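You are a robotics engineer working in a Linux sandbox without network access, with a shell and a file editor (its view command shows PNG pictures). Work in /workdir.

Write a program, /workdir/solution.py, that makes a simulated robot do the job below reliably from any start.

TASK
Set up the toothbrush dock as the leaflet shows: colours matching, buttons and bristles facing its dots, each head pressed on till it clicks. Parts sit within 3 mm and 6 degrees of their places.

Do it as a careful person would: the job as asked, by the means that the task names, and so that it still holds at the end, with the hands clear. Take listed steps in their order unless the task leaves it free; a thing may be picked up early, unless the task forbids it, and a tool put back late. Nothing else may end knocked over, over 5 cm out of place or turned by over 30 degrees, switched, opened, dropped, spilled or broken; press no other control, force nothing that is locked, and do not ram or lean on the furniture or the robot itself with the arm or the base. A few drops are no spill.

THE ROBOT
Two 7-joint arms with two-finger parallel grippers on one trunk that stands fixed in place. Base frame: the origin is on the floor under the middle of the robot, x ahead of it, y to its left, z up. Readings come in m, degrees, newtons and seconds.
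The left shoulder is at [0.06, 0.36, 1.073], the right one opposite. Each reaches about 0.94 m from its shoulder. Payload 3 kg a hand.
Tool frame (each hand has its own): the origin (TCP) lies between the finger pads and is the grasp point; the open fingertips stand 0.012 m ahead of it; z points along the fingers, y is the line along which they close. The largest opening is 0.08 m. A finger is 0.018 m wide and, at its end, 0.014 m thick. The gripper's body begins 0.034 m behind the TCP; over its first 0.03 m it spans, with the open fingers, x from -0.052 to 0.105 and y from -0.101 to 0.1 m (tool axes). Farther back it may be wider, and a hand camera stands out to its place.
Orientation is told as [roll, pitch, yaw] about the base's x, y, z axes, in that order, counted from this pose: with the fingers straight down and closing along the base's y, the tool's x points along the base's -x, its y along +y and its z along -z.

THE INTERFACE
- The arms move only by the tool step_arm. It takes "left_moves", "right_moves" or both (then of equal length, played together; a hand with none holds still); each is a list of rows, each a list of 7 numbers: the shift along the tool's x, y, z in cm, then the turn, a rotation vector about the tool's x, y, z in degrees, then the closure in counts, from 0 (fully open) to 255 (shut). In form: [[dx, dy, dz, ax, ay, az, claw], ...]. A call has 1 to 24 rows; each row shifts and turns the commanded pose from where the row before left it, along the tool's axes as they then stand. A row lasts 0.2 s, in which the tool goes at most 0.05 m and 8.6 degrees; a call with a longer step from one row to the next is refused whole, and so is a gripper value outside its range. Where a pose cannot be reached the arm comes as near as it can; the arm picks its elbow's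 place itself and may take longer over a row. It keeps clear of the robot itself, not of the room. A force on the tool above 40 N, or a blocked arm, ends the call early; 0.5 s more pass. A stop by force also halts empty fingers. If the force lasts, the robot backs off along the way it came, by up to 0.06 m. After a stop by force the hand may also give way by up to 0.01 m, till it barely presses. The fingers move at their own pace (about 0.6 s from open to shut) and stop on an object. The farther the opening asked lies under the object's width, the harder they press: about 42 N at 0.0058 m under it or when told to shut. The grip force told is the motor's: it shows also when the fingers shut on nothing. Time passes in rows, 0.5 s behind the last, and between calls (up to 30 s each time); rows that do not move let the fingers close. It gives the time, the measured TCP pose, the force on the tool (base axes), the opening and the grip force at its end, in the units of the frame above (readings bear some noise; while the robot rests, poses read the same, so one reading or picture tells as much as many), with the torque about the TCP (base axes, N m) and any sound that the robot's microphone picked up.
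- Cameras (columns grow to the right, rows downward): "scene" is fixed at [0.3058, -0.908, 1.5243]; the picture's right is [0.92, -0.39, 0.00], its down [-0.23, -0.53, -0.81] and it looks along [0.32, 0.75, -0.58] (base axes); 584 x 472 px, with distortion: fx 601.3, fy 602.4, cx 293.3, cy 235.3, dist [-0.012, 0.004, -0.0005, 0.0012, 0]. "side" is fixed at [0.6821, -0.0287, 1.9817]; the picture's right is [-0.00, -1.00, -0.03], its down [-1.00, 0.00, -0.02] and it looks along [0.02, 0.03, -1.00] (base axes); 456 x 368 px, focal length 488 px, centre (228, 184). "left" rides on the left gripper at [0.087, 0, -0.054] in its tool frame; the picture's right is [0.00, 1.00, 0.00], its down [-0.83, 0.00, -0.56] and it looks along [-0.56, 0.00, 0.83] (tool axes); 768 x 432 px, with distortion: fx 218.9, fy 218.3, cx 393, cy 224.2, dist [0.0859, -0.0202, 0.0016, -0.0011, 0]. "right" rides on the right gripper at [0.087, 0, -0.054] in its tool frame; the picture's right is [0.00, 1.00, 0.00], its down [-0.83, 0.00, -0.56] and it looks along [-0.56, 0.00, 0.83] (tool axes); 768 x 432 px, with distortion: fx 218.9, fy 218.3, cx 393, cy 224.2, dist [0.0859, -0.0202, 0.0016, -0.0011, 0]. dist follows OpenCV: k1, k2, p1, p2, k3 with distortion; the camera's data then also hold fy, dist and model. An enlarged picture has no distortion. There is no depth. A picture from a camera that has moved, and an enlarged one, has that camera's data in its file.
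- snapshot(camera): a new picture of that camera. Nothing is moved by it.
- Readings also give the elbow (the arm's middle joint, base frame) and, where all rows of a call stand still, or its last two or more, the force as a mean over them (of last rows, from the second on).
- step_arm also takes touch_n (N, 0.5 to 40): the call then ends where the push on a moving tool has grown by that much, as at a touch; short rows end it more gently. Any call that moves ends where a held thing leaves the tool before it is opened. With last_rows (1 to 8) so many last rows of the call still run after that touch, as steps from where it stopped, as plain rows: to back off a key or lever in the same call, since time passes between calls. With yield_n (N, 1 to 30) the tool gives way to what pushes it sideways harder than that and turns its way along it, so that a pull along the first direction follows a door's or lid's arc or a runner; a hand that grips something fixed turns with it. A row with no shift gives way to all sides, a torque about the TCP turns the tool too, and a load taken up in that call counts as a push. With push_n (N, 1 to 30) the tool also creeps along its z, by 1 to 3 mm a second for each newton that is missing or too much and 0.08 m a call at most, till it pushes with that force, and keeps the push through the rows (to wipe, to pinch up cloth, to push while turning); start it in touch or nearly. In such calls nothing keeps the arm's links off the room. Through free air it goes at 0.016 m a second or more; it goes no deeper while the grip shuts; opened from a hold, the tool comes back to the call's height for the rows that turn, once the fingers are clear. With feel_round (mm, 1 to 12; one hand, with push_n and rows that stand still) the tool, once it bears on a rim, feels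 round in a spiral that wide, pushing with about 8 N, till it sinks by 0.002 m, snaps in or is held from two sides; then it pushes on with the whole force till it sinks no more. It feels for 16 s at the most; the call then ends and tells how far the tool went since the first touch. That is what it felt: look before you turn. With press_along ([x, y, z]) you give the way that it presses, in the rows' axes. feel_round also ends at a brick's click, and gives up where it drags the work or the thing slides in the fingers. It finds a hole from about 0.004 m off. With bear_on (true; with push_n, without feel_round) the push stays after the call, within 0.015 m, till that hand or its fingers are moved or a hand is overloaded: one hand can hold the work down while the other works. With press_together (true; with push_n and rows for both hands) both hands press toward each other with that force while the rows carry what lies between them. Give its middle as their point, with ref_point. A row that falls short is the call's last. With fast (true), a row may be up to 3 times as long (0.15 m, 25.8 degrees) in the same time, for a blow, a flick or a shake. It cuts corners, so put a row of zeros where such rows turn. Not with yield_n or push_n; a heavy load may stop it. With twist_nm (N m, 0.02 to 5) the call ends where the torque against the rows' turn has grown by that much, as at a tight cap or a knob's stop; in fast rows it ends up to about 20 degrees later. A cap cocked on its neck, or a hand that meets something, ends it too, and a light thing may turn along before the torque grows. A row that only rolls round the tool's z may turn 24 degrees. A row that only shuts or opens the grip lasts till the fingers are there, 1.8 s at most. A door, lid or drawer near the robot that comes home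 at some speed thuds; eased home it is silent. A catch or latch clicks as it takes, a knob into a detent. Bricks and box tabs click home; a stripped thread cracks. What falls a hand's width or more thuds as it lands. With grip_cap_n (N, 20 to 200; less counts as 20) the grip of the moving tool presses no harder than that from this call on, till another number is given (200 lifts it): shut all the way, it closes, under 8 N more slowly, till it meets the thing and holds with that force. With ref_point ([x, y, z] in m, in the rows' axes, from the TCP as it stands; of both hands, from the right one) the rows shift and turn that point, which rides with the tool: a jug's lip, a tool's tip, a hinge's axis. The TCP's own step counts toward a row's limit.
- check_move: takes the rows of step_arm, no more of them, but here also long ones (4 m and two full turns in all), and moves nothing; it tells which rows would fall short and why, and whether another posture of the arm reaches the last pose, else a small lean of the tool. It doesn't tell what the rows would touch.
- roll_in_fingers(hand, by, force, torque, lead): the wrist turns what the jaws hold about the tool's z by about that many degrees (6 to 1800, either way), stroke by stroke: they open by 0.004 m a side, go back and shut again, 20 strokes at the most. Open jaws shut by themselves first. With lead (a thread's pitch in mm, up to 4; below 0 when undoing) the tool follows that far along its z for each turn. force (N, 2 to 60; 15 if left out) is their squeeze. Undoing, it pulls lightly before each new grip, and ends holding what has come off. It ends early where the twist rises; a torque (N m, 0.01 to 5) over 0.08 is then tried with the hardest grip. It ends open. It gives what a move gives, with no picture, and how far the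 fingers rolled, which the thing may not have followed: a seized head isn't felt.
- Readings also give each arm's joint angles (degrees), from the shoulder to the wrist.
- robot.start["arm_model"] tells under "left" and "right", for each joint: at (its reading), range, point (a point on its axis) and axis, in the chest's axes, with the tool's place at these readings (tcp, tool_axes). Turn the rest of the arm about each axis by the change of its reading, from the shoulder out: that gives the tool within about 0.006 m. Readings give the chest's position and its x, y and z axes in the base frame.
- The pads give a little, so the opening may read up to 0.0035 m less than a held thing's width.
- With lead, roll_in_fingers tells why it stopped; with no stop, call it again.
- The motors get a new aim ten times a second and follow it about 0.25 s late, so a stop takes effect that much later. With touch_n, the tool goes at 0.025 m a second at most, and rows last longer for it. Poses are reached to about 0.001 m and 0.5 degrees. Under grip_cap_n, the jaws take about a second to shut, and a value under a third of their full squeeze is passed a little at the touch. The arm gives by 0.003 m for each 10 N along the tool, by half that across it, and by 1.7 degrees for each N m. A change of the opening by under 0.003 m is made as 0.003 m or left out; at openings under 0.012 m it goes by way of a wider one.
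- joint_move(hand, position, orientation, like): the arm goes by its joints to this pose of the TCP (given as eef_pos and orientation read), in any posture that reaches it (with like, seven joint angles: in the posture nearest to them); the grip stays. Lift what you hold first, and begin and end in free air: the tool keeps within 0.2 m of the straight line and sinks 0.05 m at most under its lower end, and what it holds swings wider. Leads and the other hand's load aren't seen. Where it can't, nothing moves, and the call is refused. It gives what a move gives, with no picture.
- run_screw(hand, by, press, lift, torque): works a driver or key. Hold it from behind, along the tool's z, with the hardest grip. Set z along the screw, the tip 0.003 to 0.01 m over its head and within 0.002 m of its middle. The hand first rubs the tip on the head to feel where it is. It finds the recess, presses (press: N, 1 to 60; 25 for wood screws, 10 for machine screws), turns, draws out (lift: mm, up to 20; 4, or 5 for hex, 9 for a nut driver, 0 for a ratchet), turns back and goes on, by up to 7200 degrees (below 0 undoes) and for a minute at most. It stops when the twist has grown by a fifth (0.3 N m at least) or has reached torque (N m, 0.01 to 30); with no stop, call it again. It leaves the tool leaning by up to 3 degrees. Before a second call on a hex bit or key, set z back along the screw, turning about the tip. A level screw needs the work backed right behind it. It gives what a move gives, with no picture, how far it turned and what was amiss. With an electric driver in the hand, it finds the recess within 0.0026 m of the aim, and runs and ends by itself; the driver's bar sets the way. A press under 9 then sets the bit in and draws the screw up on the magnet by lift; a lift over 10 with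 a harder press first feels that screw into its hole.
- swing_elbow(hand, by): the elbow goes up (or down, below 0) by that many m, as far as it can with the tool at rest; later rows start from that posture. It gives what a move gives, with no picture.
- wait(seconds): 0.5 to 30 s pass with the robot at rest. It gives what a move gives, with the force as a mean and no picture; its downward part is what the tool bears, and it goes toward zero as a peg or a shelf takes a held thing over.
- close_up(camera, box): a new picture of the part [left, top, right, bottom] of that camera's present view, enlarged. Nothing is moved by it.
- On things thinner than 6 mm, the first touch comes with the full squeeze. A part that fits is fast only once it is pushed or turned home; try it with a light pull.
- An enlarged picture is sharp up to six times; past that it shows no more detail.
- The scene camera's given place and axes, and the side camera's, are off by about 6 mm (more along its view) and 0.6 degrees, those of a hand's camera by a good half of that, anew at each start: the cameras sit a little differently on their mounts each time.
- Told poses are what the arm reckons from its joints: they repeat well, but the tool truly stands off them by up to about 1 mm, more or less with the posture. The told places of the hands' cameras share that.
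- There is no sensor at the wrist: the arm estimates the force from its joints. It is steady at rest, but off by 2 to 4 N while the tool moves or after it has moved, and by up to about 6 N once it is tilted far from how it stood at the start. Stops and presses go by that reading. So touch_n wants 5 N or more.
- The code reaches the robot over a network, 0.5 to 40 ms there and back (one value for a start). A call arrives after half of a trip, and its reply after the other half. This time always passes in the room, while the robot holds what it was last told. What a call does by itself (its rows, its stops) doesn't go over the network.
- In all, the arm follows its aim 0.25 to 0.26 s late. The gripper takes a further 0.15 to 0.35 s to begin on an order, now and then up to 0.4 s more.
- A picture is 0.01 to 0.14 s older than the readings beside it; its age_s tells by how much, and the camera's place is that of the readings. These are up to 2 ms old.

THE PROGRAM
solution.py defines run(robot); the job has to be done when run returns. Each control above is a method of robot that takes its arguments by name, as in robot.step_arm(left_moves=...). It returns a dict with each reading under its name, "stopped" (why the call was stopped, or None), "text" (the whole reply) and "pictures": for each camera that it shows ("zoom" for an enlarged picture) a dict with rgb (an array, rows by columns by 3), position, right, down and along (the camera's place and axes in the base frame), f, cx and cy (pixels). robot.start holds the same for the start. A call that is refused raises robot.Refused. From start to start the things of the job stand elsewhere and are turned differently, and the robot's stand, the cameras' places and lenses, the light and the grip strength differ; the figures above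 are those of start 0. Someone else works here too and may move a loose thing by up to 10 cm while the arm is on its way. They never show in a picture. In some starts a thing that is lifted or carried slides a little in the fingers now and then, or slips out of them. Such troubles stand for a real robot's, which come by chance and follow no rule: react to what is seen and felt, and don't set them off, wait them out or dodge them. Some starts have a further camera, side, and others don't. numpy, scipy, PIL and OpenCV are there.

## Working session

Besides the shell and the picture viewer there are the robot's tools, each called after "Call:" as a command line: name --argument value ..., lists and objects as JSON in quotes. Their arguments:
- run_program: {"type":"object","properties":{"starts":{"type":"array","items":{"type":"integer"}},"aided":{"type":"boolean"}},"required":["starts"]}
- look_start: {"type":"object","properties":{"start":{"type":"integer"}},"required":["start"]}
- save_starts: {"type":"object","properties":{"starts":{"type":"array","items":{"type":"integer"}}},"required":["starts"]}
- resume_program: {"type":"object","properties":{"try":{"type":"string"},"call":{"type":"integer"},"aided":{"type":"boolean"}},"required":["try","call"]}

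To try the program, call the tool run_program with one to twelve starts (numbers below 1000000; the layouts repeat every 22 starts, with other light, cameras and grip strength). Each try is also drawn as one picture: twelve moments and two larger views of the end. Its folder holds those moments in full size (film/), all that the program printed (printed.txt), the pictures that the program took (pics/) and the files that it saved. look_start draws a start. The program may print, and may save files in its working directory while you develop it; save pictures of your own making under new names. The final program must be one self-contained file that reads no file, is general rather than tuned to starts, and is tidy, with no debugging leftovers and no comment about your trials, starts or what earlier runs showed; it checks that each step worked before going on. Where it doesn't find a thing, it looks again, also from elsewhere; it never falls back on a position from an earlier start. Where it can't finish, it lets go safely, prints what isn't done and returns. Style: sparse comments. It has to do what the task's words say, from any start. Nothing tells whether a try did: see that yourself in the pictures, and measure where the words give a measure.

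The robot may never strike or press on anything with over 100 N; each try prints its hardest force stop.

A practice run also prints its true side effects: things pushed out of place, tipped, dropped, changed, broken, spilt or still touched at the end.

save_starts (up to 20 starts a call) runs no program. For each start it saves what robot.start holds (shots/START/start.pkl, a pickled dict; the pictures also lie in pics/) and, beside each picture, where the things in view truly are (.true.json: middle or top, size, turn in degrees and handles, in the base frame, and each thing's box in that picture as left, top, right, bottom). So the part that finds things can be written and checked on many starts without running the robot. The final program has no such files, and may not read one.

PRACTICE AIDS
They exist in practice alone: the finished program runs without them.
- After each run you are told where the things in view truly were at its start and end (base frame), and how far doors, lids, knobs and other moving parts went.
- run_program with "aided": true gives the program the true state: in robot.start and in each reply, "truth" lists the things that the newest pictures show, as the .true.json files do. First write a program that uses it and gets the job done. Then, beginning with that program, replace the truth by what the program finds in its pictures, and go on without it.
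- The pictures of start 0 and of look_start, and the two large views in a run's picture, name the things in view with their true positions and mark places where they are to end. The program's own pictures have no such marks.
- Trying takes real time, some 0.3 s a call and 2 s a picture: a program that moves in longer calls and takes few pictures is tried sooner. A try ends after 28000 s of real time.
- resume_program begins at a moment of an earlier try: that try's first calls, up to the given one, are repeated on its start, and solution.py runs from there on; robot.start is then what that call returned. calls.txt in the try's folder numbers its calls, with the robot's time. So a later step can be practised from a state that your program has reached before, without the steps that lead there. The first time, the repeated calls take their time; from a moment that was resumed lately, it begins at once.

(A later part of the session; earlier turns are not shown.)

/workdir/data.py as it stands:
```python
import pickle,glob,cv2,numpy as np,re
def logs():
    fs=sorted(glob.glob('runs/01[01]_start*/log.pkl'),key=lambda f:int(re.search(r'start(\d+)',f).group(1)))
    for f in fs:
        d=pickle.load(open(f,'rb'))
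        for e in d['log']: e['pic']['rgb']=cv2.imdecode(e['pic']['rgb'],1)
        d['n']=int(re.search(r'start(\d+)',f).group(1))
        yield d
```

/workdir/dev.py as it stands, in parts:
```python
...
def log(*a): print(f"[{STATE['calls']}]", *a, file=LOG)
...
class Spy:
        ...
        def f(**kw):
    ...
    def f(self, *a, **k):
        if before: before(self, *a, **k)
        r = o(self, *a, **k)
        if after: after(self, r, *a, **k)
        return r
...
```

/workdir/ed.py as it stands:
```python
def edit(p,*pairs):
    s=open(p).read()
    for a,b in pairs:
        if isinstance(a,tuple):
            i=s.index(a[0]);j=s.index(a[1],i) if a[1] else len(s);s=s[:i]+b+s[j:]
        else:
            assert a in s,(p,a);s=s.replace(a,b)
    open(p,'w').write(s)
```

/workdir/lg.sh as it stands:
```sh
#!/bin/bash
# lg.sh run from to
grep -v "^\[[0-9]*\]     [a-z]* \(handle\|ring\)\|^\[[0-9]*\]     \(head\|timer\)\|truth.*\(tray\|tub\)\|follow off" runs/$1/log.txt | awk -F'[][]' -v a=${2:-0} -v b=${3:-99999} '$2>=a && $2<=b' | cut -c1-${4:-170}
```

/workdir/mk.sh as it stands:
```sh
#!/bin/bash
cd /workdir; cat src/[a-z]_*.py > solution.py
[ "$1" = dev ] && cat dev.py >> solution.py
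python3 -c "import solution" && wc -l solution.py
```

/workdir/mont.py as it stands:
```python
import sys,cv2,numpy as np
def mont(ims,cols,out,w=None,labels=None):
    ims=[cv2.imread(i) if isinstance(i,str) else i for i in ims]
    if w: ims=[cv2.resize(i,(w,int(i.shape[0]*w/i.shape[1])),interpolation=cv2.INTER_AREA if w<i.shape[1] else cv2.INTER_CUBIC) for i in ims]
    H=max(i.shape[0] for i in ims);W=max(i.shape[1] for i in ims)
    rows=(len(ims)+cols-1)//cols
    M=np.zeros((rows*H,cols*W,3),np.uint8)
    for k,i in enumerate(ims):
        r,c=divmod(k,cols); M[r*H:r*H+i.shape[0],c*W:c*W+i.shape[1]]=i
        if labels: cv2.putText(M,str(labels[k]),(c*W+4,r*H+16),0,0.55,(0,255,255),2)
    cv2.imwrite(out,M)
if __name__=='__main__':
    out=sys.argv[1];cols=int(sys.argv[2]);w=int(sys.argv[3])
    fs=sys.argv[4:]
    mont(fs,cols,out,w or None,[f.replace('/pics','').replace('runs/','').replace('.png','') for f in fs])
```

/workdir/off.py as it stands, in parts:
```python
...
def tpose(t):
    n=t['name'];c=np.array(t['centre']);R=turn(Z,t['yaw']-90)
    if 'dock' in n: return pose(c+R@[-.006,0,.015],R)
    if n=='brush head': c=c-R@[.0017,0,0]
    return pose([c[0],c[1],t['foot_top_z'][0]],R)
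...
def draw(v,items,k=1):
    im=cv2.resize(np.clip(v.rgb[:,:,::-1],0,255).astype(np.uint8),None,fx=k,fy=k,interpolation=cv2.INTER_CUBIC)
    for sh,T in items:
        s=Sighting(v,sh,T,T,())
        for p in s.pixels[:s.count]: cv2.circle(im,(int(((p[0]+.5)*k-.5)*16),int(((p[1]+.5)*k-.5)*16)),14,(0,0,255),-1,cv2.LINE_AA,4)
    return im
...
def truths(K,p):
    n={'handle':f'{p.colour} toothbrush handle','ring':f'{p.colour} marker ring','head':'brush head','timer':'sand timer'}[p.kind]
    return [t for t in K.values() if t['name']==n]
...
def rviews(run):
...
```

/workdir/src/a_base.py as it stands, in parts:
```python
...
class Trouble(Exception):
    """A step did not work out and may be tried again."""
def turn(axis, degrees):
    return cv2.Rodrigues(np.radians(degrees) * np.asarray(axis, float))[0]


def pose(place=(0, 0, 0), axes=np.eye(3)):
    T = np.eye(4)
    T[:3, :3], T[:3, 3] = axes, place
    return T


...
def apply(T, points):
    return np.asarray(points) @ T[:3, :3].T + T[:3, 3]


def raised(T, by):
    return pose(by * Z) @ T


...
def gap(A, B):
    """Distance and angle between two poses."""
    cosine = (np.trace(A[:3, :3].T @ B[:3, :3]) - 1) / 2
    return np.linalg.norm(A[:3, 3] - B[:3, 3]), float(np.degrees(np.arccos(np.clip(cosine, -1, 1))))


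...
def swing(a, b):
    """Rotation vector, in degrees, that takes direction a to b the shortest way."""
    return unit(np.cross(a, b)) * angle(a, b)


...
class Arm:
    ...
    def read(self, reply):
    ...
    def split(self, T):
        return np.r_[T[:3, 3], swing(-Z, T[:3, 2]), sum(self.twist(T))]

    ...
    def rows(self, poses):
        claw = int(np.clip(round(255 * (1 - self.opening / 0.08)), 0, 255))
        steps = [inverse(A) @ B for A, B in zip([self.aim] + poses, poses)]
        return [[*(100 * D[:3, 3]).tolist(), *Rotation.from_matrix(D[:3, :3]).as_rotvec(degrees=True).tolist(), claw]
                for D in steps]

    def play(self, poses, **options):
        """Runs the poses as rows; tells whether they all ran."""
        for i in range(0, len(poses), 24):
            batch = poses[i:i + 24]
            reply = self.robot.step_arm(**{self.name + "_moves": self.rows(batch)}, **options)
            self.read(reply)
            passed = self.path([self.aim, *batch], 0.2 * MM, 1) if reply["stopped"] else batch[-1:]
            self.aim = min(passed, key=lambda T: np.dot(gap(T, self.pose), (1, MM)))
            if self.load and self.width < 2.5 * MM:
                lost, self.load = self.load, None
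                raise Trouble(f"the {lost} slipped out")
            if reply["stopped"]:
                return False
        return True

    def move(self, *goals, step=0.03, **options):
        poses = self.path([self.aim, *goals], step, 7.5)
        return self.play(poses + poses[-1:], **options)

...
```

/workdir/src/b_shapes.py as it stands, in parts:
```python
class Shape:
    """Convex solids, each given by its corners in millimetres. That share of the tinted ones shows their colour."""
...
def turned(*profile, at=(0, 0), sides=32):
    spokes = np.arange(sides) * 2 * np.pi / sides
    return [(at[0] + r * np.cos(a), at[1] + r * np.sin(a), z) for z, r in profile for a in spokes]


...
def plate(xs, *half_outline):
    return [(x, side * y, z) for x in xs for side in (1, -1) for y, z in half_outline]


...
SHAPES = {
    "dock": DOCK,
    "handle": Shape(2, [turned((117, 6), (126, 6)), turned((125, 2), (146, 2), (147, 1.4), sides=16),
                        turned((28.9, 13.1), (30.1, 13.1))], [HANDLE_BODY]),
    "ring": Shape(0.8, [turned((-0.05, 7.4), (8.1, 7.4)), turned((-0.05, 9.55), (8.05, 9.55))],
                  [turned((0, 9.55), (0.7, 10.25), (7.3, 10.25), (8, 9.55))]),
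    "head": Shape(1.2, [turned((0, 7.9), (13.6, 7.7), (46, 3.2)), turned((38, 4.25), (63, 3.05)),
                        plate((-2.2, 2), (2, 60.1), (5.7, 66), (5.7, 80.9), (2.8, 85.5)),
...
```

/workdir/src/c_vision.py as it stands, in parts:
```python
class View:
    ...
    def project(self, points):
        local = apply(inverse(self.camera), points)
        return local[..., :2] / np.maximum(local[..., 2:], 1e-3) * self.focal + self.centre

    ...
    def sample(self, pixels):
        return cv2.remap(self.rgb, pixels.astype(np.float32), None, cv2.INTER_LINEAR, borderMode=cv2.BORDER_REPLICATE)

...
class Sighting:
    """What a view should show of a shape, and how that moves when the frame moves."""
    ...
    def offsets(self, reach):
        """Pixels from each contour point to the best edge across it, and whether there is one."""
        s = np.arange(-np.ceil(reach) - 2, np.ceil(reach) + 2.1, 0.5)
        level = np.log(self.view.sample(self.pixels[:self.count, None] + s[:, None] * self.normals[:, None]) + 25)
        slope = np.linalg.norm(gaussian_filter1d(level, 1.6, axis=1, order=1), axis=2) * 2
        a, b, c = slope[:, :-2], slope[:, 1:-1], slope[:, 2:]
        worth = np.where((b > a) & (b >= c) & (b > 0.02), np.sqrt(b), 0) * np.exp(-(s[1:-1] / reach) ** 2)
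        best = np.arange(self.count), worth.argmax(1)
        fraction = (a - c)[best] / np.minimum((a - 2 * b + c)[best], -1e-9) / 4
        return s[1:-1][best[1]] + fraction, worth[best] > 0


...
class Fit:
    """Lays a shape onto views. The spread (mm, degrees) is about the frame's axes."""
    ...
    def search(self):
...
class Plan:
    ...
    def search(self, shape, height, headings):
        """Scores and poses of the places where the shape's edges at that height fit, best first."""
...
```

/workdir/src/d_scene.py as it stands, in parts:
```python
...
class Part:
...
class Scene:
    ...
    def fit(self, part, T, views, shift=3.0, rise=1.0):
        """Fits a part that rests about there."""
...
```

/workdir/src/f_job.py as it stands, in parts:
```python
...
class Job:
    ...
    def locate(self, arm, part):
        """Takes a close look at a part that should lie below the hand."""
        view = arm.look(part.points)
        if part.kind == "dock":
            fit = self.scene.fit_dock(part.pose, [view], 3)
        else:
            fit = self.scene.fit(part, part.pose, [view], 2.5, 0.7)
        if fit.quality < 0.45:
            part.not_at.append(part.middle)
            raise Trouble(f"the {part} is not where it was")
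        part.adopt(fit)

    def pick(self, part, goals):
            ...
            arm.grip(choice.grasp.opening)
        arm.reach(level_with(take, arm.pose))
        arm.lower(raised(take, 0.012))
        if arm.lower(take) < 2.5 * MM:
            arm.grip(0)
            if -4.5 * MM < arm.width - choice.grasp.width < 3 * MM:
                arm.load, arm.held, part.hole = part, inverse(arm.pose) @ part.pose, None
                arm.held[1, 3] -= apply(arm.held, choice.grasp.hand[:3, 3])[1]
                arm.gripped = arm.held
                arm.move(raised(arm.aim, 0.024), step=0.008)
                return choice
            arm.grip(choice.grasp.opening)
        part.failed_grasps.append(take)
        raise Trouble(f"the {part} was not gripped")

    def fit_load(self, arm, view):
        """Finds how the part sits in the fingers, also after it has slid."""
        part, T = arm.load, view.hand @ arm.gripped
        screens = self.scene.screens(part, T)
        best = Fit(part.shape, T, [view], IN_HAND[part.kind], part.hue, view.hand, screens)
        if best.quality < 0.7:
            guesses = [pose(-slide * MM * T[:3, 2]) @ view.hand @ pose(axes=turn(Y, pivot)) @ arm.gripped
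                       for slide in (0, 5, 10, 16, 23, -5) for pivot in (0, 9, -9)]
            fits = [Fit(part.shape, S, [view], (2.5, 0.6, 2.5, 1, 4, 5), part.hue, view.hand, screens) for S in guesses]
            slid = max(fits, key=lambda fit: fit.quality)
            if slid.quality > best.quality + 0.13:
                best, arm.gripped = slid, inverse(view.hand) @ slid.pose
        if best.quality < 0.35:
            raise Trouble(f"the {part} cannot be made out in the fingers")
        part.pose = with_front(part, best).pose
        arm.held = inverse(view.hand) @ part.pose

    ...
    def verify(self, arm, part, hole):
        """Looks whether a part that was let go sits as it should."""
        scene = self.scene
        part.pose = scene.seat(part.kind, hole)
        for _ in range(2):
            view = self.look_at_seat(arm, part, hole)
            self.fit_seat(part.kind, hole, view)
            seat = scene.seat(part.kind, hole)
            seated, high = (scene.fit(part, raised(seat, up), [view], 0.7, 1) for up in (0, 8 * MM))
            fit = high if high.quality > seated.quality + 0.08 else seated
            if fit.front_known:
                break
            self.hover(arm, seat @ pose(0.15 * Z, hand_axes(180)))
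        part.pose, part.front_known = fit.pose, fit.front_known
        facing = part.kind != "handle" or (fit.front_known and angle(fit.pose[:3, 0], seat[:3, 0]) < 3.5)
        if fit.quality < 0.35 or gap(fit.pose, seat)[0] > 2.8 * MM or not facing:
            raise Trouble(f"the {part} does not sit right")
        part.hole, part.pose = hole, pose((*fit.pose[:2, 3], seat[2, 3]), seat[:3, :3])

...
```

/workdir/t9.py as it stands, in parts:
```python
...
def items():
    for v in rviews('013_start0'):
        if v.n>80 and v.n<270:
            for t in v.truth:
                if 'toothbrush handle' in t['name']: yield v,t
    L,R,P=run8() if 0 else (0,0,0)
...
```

```bash
cd /workdir && sed -i '1a import os,re' t12.py && sed -i '1a import os,re' off.py && python3 t12.py
```

```text
22
10.25 0.7 7.4 8 ('VERIFY', [0.68, 2.25], np.float64(0.63), np.float64(0.45)) ('locate', [0.68, 2.42], np.float64(0.57), np.float64(0.59))
10.5 0.7 7.4 8 ('VERIFY', [0.92, 0.48], np.float64(0.88), np.float64(0.38)) ('locate', [0.95, 0.57], np.float64(0.87), np.float64(0.22))
10.5 1 7.4 8 ('VERIFY', [0.68, 1.53], np.float64(0.61), np.float64(0.27)) ('locate', [0.69, 1.59], np.float64(0.59), np.float64(0.46))
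10.5 1 7.6 8 ('VERIFY', [0.64, 1.9], np.float64(0.58), np.float64(0.31)) ('locate', [0.61, 1.5], np.float64(0.53), np.float64(0.67))
10.75 1 7.6 8 ('VERIFY', [0.78, 0.18], np.float64(0.74), np.float64(0.22)) ('locate', [0.81, 0.16], np.float64(0.72), np.float64(0.22))
10.5 0.8 7.6 8 ('VERIFY', [0.78, 1.06], np.float64(0.72), np.float64(0.33)) ('locate', [0.81, 1.22], np.float64(0.68), np.float64(0.33))
10.6 0.8 7.5 8 ('VERIFY', [0.9, 0.18], np.float64(0.86), np.float64(0.31)) ('locate', [0.95, 0.28], np.float64(0.88), np.float64(0.17))
10.5 1 7.2 8 ('VERIFY', [0.77, 1.57], np.float64(0.69), np.float64(0.18)) ('locate', [0.74, 1.66], np.float64(0.67), np.float64(0.25))
10.4 1 7.4 8 ('VERIFY', [0.63, 2.11], np.float64(0.54), np.float64(0.47)) ('locate', [0.62, 2.12], np.float64(0.52), np.float64(0.57))
```

```bash
cd /workdir && sed -i 's/^for R,c,ri,h in .*/for R,c,ri,h in [(10.5,.6,7.4,8),(10.5,.5,7.4,8),(10.55,.7,7.4,8),(10.55,.65,7.3,8),(10.6,.7,7.4,8),(10.5,.6,7.25,8),(10.55,.7,7.5,8),(10.6,.75,7.3,8)]:/' t12.py && python3 t12.py; ./lg.sh 014_start6 431 470 150 | grep -v "  grip"|cut -c1-130; ./lg.sh 014_start1 60 470 150 | grep "REPLY\|VERIFY\|press\|choose.*cost\|TROUB" | cut -c1-130 | awk '!/choose/ || ++n%2==0'
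```

```text
22
10.5 0.6 7.4 8 ('VERIFY', [0.94, -0.1], np.float64(0.91), np.float64(0.46)) ('locate', [0.96, -0.1], np.float64(0.89), np.float64(0.31))
10.5 0.5 7.4 8 ('VERIFY', [0.94, -0.89], np.float64(0.81), np.float64(0.54)) ('locate', [0.96, -1.0], np.float64(0.88), np.float64(0.46))
10.55 0.7 7.4 8 ('VERIFY', [0.94, 0.04], np.float64(0.92), np.float64(0.36)) ('locate', [0.96, 0.12], np.float64(0.87), np.float64(0.19))
10.55 0.65 7.3 8 ('VERIFY', [0.95, -0.19], np.float64(0.94), np.float64(0.32)) ('locate', [0.97, -0.14], np.float64(0.94), np.float64(0.21))
10.6 0.7 7.4 8 ('VERIFY', [0.95, -0.39], np.float64(0.92), np.float64(0.34)) ('locate', [0.97, -0.34], np.float64(0.89), np.float64(0.21))
10.5 0.6 7.25 8 ('VERIFY', [0.96, -0.03], np.float64(0.93), np.float64(0.32)) ('locate', [0.98, 0.04], np.float64(0.94), np.float64(0.21))
10.55 0.7 7.5 8 ('VERIFY', [0.91, 0.1], np.float64(0.88), np.float64(0.35)) ('locate', [0.95, 0.19], np.float64(0.87), np.float64(0.19))
10.6 0.75 7.3 8 ('VERIFY', [0.95, -0.14], np.float64(0.9), np.float64(0.26)) ('locate', [0.97, -0.05], np.float64(0.91), np.float64(0.14))
[431]       truth brush head [0.624, -0.093, 0.963] h -1.0 tilt 1 foot 0.92
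[431]   in hand head 0.60/0.96 0.75/1.00 w 11.6 change [ 3.2  0.3 -2.7] [-0.1 -1.4 -0.6]
[431]   seat 0.87/0.93 moved [-0.3 -0.3 -0. ] foot off [ 2.4  2.9 49.5] 0.9
[433]   lower [-0.1 -0.9  0.8] 0.3 F [0.8 0.5 0.8]
[434]       truth brush head [0.622, -0.096, 0.94] h 0.0 tilt 1 foot 0.897
[434]   in hand head 0.76/0.99 w 11.6 change [0. 0. 0.] [ 0.  -0.  -0.4]
[434]   seat 0.86/1.00 moved [-0.1  0.1 -0. ] foot off [ 0.4 -0.3 26.4] 0.2
[436]   lower [0.4 0.8 1.9] 0.2 F [-0.5  0.   4.7]
[442]    REPLY step_arm {}  | heard: snap
[443]   press True F [ 0.9 -0.5  0.1] foot [0.8 0.3 4.1] w 11.6
[446]       truth blue marker ring [0.623, -0.096, 0.87] h -85.0 tilt 0 foot 0.866
[446]       truth brush head [0.625, -0.096, 0.918] h -1.0 tilt 1 foot 0.875
[446]   seat 0.90/0.91 moved [ 0.7 -0.   0. ] foot off  
[446]   VERIFY head 0.77/0.76 0.47/0.80 [ 0.1 -0.2  0. ] yaw 0.0 tilt 0.0 0
[446] INSTALL timer 4 clock None
[446]   choose timer left cost 1.9 open 38 tilt 15 in-part 180 take h-10 put h-40  1.2s
[452]   locate timer 0.83/0.98 [821.5, 303.6, 747.0] h-180.0 t0.0 moved [-0.4  0.9  0.4] 0.0 True
[452]   choose timer left cost 1.5 open 38 tilt 15 in-part 180 take h-10 put h-40  0.6s
[454]   lower [ 0.2  0.2 -0.8] 0.1 F [-1.   1.6 -0.2]
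[455]   lower [-0.2  0.4  0.1] 0.1 F [-0.7  0.9  0.4]
[459]       truth sand timer [0.621, 0.096, 0.95] h 136.0 tilt 0 foot 0.905
[459]   in hand timer 0.78/0.99 w 26.4 change [0.1 0.2 0. ] [-0.1  0.1  0. ]
[459]   seat 1.00/0.00 moved [ 0.4 -0.4  0. ] foot off [ -2.7   0.2 157.6] 0.5
[461]   lower [-0.1  0.9 -0.1] 0.2 F [-1.4  0.7  0.5]
[462]       truth sand timer [0.624, 0.096, 0.82] h 136.0 tilt 0 foot 0.775
[462]   in hand timer 0.76/0.99 w 26.4 change [0.1 0.1 0. ] [ 0.1  0.2 -0. ]
[462]   seat 0.98/0.00 moved [-0.5  0.3 -0. ] foot off [ 0.1  0.4 27. ] 0.1
[464]    REPLY step_arm {'touch_n': 6} stopped in row 3 (left hand): TOUCH | 
[465]   lower [0.3 0.4 0.2] 0.5 F [-1.5  1.9 -0.2]
[468]       truth sand timer [0.624, 0.096, 0.793] h 136.0 tilt 0 foot 0.748
[468]   seat 0.90/0.00 moved [0.8 0.1 0. ] foot off  
[468]   VERIFY timer 0.85/0.97 0.66/0.84 [ 0.2 -0.4  0. ] yaw 0.0 tilt 0.0 4
[66]   choose blue handle left cost 2.0 open 34 tilt 0 in-part 180 take h22 put h135  0.2s
[82]   VERIFY blue handle 0.89/0.88 0.94/0.00 0.54/0.84 [ 0.3 -0.5  0. ] yaw 0.0 tilt 0.0 0
[88]   choose pink handle right cost 3.3 open 34 tilt 0 in-part -120 take h16 put h-165  0.4s
[104]   VERIFY pink handle 0.84/0.95 0.89/0.00 0.50/0.82 [ 0.3 -0.2  0. ] yaw 0.0 tilt 0.0 1
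[108]   choose green handle right cost 2.5 open 34 tilt 12 in-part -140 take h47 put h175  0.3s
[124]   VERIFY green handle 0.81/0.88 0.85/0.00 0.41/0.83 [ 0.2 -0.2  0. ] yaw 0.0 tilt 0.0 2
[127]   choose orange handle right cost 3.9 open 34 tilt 12 in-part -140 take h87 put h175  0.5s
[142]   VERIFY orange handle 0.86/0.96 0.83/0.00 0.42/0.90 [ 0.  -0.7  0. ] yaw 0.0 tilt 0.0 3
[145]   choose orange ring right cost 3.9 open 31 tilt 12 in-part 180 take h170 put h-165  1.7s
[157]    REPLY step_arm {'touch_n': 6} stopped in row 3 (right hand): TOUCH | 
[158]    REPLY step_arm {'touch_n': 6} stopped in row 2 (right hand): TOUCH | 
[166]   VERIFY orange ring 0.75/1.00 0.26/0.96 [ 0.2 -0.2  0. ] yaw 0.0 tilt 0.0 3
[171]   choose green ring right cost 2.4 open 31 tilt 0 in-part 180 take h20 put h35  0.7s
[186]   VERIFY green ring 0.68/0.71 0.31/0.85 [-0.3 -0.1  0. ] yaw 0.0 tilt 0.0 2
[189]   choose pink ring right cost 2.0 open 31 tilt 12 in-part -180 take h10 put h35  0.7s
[201]    REPLY step_arm {'touch_n': 6} stopped in row 3 (right hand): TOUCH | 
[205]   VERIFY pink ring 0.55/0.86 0.29/0.57 [-0.2 -0.5  0. ] yaw 0.0 tilt 0.0 1
[208]   choose blue ring right cost 3.3 open 31 tilt 12 in-part 180 take h90 put h95  1.1s
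[223]   VERIFY blue ring 0.84/1.00 0.23/0.96 [-0.5 -0.6  0. ] yaw 0.0 tilt 0.0 0
[227]   choose head right cost 0.6 open 25 tilt 0 in-part 180 take h-20 put h135  0.0s
[248]    REPLY step_arm {}  | heard: snap
[249]   press True F [ 0.2 -2.2 -0.3] foot [-0.9  0.8  1. ] w 11.6
[252]   VERIFY head 0.76/0.79 0.49/0.72 [0.  0.2 0. ] yaw 0.0 tilt 0.0 3
[256]   choose head right cost 0.6 open 25 tilt 0 in-part 180 take h14 put h135  0.0s
[275]    REPLY step_arm {}  | heard: snap
[276]   press True F [-1.7 -1.1 -1. ] foot [-0.2  0.9  2. ] w 11.6
[279]   VERIFY head 0.79/0.84 0.43/0.84 [-0.5  0.3  0. ] yaw 0.0 tilt 0.0 2
[282]   choose head right cost 0.3 open 25 tilt 0 in-part 180 take h35 put h135  0.0s
[302]    REPLY step_arm {}  | heard: snap
[303]   press True F [ 0.7 -1.3  1.1] foot [0.3 0.6 0.5] w 11.6
[306]   VERIFY head 0.80/0.81 0.52/0.76 [-0.2  0.   0. ] yaw 0.0 tilt 0.0 1
[310]   choose head right cost 0.4 open 25 tilt 0 in-part 180 take h-10 put h135  0.0s
[330]    REPLY step_arm {}  | heard: snap
[331]   press True F [-1.5 -2.9  0.7] foot [-0.4  0.3  0.8] w 11.6
[334]   VERIFY head 0.80/0.84 0.52/0.78 [-0.3  0.1  0. ] yaw 0.0 tilt 0.0 0
[340]   choose timer left cost 1.2 open 38 tilt 15 in-part -180 take h-20 put h-85  0.6s
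[352]    REPLY step_arm {'touch_n': 6} stopped in row 3 (left hand): TOUCH | 
[356]   VERIFY timer 0.85/0.97 0.63/0.83 [ 0.2 -0.1  0. ] yaw 0.0 tilt 0.0 4
```

```bash
cd /workdir && python3 - <<'E'
from ed import edit
edit('src/b_shapes.py',(('    "ring": Shape(','    "head"'),'''    "ring": Shape(0.8, [turned((-0.05, 7.25), (8.1, 7.25)), turned((-0.05, 9.9), (8.05, 9.9))],
                  [turned((0, 9.9), (0.6, 10.5), (7.4, 10.5), (8, 9.9))]),
'''))
E
cat > t11.py <<'E'
from off import *
V={v.n:v for v in rviews('014_start6')}
ims=[]
for n in (334,371,405,390):
    v=V[n];th=[(a,T,h) for a,T,h in v.e['things'] if a=='head']
    T=min([T for a,T,h in th],key=lambda T:np.linalg.norm(T[:3,3]-v.hand[:3,3]))
    p=Part('head');f=Fit(p.shape,T,[v],(1,1,.3,.7,.7,4),p.hue,None,[])
    print(n,round(f.support,2),round(f.colour,2),np.round(f.step*[1e3,1e3,1e3,1,1,1],1),v.rgb.shape)
    px=v.project(apply(f.pose,p.shape.cloud));lo=px.min(0)-15;hi=px.max(0)+15;k=900/(hi[1]-lo[1]);lo=np.maximum(lo,0)
    im=draw(v,[(p.shape,f.pose)],k)[int(lo[1]*k):int(hi[1]*k),int(lo[0]*k):int(hi[0]*k)];ims.append(cv2.copyMakeBorder(im,0,905-len(im),0,4,0))
cv2.imwrite('pics/a.png',np.hstack(ims))
E
python3 t11.py
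```

```text
334 0.86 0.77 [-0.2 -0.8 -0.1 -0.3  0.7  1.1] (435, 768, 3)
371 0.61 0.95 [-0.2 -0.5  0.1 -0.  -0.2  0.1] (435, 768, 3)
405 0.71 1.0 [0.5 0.1 0.1 0.2 0.  0.7] (435, 768, 3)
390 0.74 0.81 [ 0.6 -0.4 -0.  -0.1 -0.4 -0.7] (435, 768, 3)
```

View /workdir/pics/a.png

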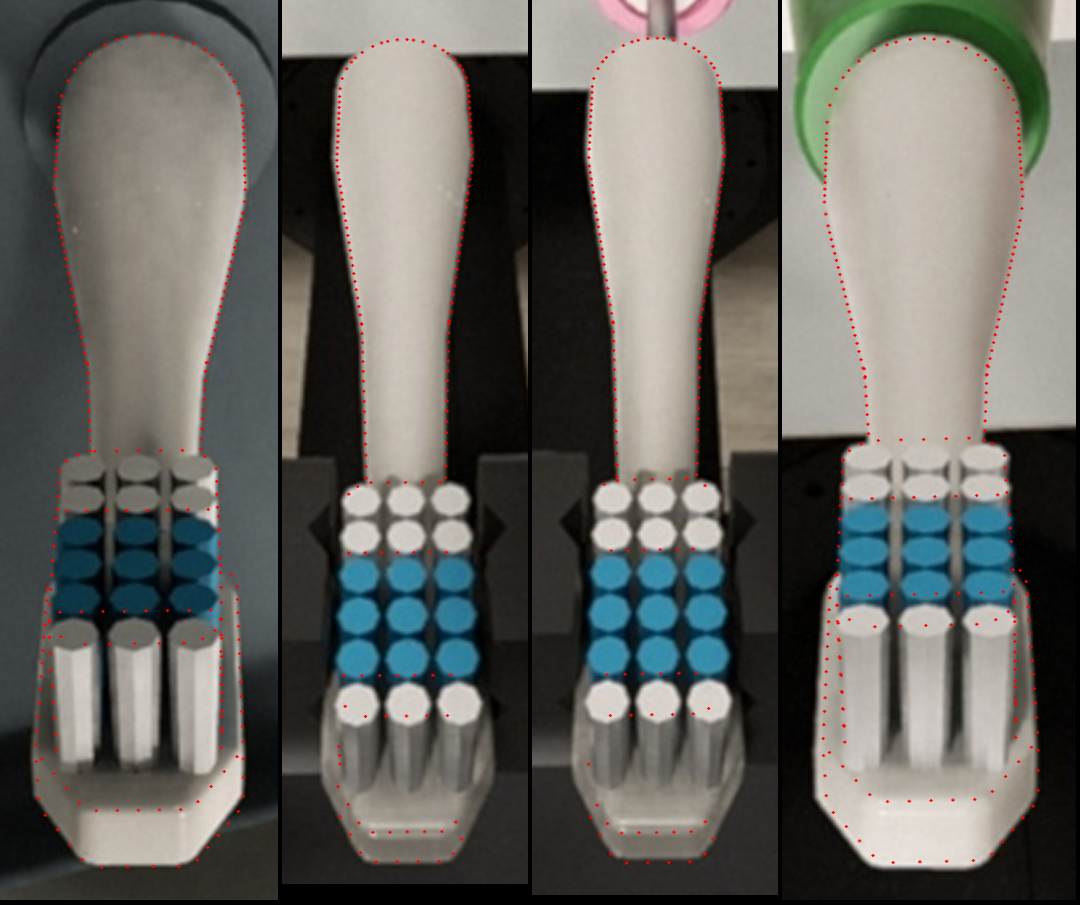

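```bash
cd /workdir && cat > t13.py <<'E'
from off import *
cases=[]
for run in ('014_start6','014_start1'):
    V=rviews(run);log=open(f'runs/{run}/log.txt').read()
    for v in V:
        m=re.search(r'\[%d\]   (VERIFY|locate|in hand) (\w+ ring|\w+ handle|head|timer)'%v.n,log)
        if not m: continue
        nm=m[2].split();p=Part(nm[-1],nm[0] if len(nm)>1 else None)
        th=v.e['things'];z0=th[0][1][2,3]-.770
        T=min([T for a,T,h in th if a==m[2]],key=lambda T:np.linalg.norm(apply(T,p.shape.middle)-v.hand[:3,3]))
        t=[t for t in truths(dict(enumerate(v.truth)),p) if np.linalg.norm(np.array(t['centre'])-apply(T,p.shape.middle))<.015]
        if not t: continue
        G=tpose(t[0]);G[2,3]+=z0
        if p.kind in('ring','timer'): G[:3,:3]=np.eye(3)
        sc=[(SHAPES[a.split()[-1]],S) for a,S,h in th if S is not T and gap(S,T)[0]<.2]
        cases.append((v,G,p,sc,m[1]))
def ev(tag,kinds=('handle','ring','head','timer')):
    out=collections.defaultdict(list)
    for v,T,p,sc,k in cases:
        if p.kind not in kinds: continue
        f=Fit(p.shape,T,[v],(1,1,.3,.7,.7,2),p.hue,None,sc)
        g=Fit(p.shape,f.pose,[v],(2,2,4,1,1,2),p.hue,None,sc)
        out[p.kind,k].append((f.support,g.support,(g.pose-T)[2,3]*1000))
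    print(tag)
    for k,o in sorted(out.items()): print('  ',k,len(o),np.mean(o,0).round(2).tolist(),'min',np.min(o,0)[0].round(2),'sd',np.std(o,0)[2].round(2))
if __name__=='__main__':
  ev('log')
  def offsets(self, reach):
        s = np.arange(-np.ceil(reach) - 2, np.ceil(reach) + 2.1, 0.5)
        level = self.view.sample(self.pixels[:self.count, None] + s[:, None] * self.normals[:, None]) + 25
        slope = np.linalg.norm(gaussian_filter1d(level, 1.6, axis=1, order=1) / level.mean(1, keepdims=True), axis=2) * 2
        a, b, c = slope[:, :-2], slope[:, 1:-1], slope[:, 2:]
        worth = np.where((b > a) & (b >= c) & (b > 0.02), np.sqrt(b), 0) * np.exp(-(s[1:-1] / reach) ** 2)
        best = np.arange(self.count), worth.argmax(1)
        fraction = (a - c)[best] / np.minimum((a - 2 * b + c)[best], -1e-9) / 4
        return s[1:-1][best[1]] + fraction, worth[best] > 0
  Sighting.offsets=offsets
  ev('lin')
E
time python3 t13.py
```

```text
log
   ('handle', 'VERIFY') 8 [0.87, 0.87, -0.09] min 0.84 sd 0.58
   ('handle', 'in hand') 16 [0.82, 0.82, -0.1] min 0.71 sd 0.34
   ('handle', 'locate') 8 [0.8, 0.83, 0.66] min 0.71 sd 1.19
   ('head', 'VERIFY') 8 [0.78, 0.79, -0.4] min 0.71 sd 0.8
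   ('head', 'in hand') 16 [0.68, 0.7, 0.51] min 0.56 sd 0.46
   ('head', 'locate') 8 [0.86, 0.85, -0.08] min 0.79 sd 0.28
   ('ring', 'VERIFY') 11 [0.95, 0.95, 0.11] min 0.92 sd 0.28
   ('ring', 'in hand') 24 [0.86, 0.9, -0.66] min 0.58 sd 0.35
   ('ring', 'locate') 11 [0.98, 0.98, 0.19] min 0.93 sd 0.24
   ('timer', 'VERIFY') 2 [0.84, 0.84, 0.29] min 0.83 sd 0.45
   ('timer', 'in hand') 4 [0.76, 0.79, -0.15] min 0.69 sd 0.24
   ('timer', 'locate') 2 [0.72, 0.7, -0.55] min 0.71 sd 0.3
lin
   ('handle', 'VERIFY') 8 [0.89, 0.89, 0.2] min 0.87 sd 0.37
   ('handle', 'in hand') 16 [0.86, 0.85, 0.14] min 0.81 sd 0.32
   ('handle', 'locate') 8 [0.81, 0.83, 0.77] min 0.74 sd 0.95
   ('head', 'VERIFY') 8 [0.8, 0.81, -0.75] min 0.72 sd 0.62
   ('head', 'in hand') 16 [0.74, 0.77, 0.37] min 0.64 sd 0.44
   ('head', 'locate') 8 [0.86, 0.86, -0.28] min 0.82 sd 0.27
   ('ring', 'VERIFY') 11 [0.95, 0.95, 0.18] min 0.92 sd 0.2
   ('ring', 'in hand') 24 [0.89, 0.9, -0.51] min 0.55 sd 0.3
   ('ring', 'locate') 11 [0.97, 0.97, 0.19] min 0.93 sd 0.2
   ('timer', 'VERIFY') 2 [0.92, 0.88, 0.47] min 0.91 sd 0.39
   ('timer', 'in hand') 4 [0.79, 0.82, -0.1] min 0.74 sd 0.24
   ('timer', 'locate') 2 [0.77, 0.69, -0.95] min 0.77 sd 0.3
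real	0m25.190s
user	0m47.032s
sys	0m1.929s
```

```bash
cd /workdir && python3 - <<'E'
from ed import edit
edit('src/c_vision.py',
("""        level = np.log(self.view.sample(self.pixels[:self.count, None] + s[:, None] * self.normals[:, None]) + 25)
        slope = np.linalg.norm(gaussian_filter1d(level, 1.6, axis=1, order=1), axis=2) * 2
""","""        level = self.view.sample(self.pixels[:self.count, None] + s[:, None] * self.normals[:, None]) + 25
        level /= level.mean(1, keepdims=True)
        slope = np.linalg.norm(gaussian_filter1d(level, 1.6, axis=1, order=1), axis=2) * 2
"""))
edit('src/f_job.py',
("""                arm.gripped = arm.held
                arm.move(raised""","""                if part.kind == "dock":
                    # The walls of its holes set the dock square to the fingers.
                    arm.held = pose(axes=turn(swing(arm.held[:3, 2], -Z), 1)) @ arm.held
                arm.gripped = arm.held
                arm.move(raised"""),
("[view], (2.5, 0.6, 2.5, 1, 4, 5)","[view], (1.2, 0.6, 2.5, 1, 4, 5)"),
("scene.fit(part, raised(seat, up), [view], 0.7, 1) for up","scene.fit(part, raised(seat, up), [view], 0.7, 0.5) for up"),
("if best.quality < 0.7:\n            guesses","if best.quality < 0.68:\n            guesses"),
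)
edit('src/a_base.py',
("""            reply = self.robot.step_arm(**{self.name + "_moves": self.rows(batch)}, **options)
""","""            try:
                reply = self.robot.step_arm(**{self.name + "_moves": self.rows(batch)}, **options)
            except self.robot.Refused as refusal:
                raise Trouble(f"a move was refused: {refusal}") from refusal
"""))
edit('src/b_shapes.py',("turned((0, 7.9), (13.6, 7.7), (46, 3.2))","turned((0, 7.95), (13.6, 7.8), (46, 3.25))"))
E
python3 - <<'E'
import sys;sys.argv=['x']
from t13 import *
ev('new',('head',))
for nm,a,b,pl,br,bl in [
 ('a',(8,7.8,3.3),(4.3,3.1),((-2.2,2),(2,60.1),(5.7,66),(5.7,80.9),(2.8,85.5)),((1,11.2),(4.5,65.6),(4.5,82.6)),((1,11.25),(4.55,71.3),(4.55,80.2))),
 ('b',(8,7.8,3.3),(4.3,3.1),((-2.2,2),(2,60.1),(5.75,66),(5.75,80.9),(2.8,85.5)),None,((1,11.25),(4.55,71.3),(4.55,80.2))),
 ]:
  tufts=[]
  if br is None:
    tufts=[[(x,y+j*3.1,z+66.8+i*2.92) for y,z,_ in turned((0,1.42),sides=8) for x in (1,11.2)] for i in (0,1,5) for j in (-1,0,1)]
    blue=[[(x,y+j*3.1,z+66.8+i*2.92) for y,z,_ in turned((0,1.42),sides=8) for x in (1,11.2)] for i in (2,3,4) for j in (-1,0,1)]
  sh=Shape(1.2,[turned((0,a[0]),(13.6,a[1]),(46,a[2])),turned((38,b[0]),(63,b[1])),plate(*pl),*(tufts or [plate(*br)])],blue if tufts else [plate(*bl)],.4)
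  for c in cases:
    if c[2].kind=='head': c[2].shape=sh
  ev(nm,('head',))
E
```

```text
new
   ('head', 'VERIFY') 8 [0.78, 0.79, -1.19] min 0.68 sd 0.43
   ('head', 'in hand') 16 [0.74, 0.76, -0.05] min 0.59 sd 0.35
   ('head', 'locate') 8 [0.84, 0.86, -1.1] min 0.74 sd 0.38
a
   ('head', 'VERIFY') 8 [0.72, 0.76, -0.9] min 0.61 sd 0.56
   ('head', 'in hand') 16 [0.73, 0.76, -0.28] min 0.57 sd 0.33
   ('head', 'locate') 8 [0.85, 0.85, -1.25] min 0.78 sd 0.38
b
   ('head', 'VERIFY') 8 [0.73, 0.74, -0.56] min 0.65 sd 0.38
   ('head', 'in hand') 16 [0.62, 0.65, -0.0] min 0.58 sd 0.35
   ('head', 'locate') 8 [0.82, 0.82, -0.72] min 0.76 sd 0.2
```

```bash
cd /workdir && python3 - <<'E'
from ed import edit
edit('src/b_shapes.py',("turned((0, 7.95), (13.6, 7.8), (46, 3.25))","turned((0, 7.9), (13.6, 7.7), (46, 3.2))"))
E
grep -n "Refused\|square to\|level /=" src/*.py | cut -c1-120; ./mk.sh dev
```

```text
src/a_base.py:171:            except self.robot.Refused as refusal:
src/c_vision.py:115:        level /= level.mean(1, keepdims=True)
src/f_job.py:145:                    # The walls of its holes set the dock square to the fingers.
1514 solution.py
```

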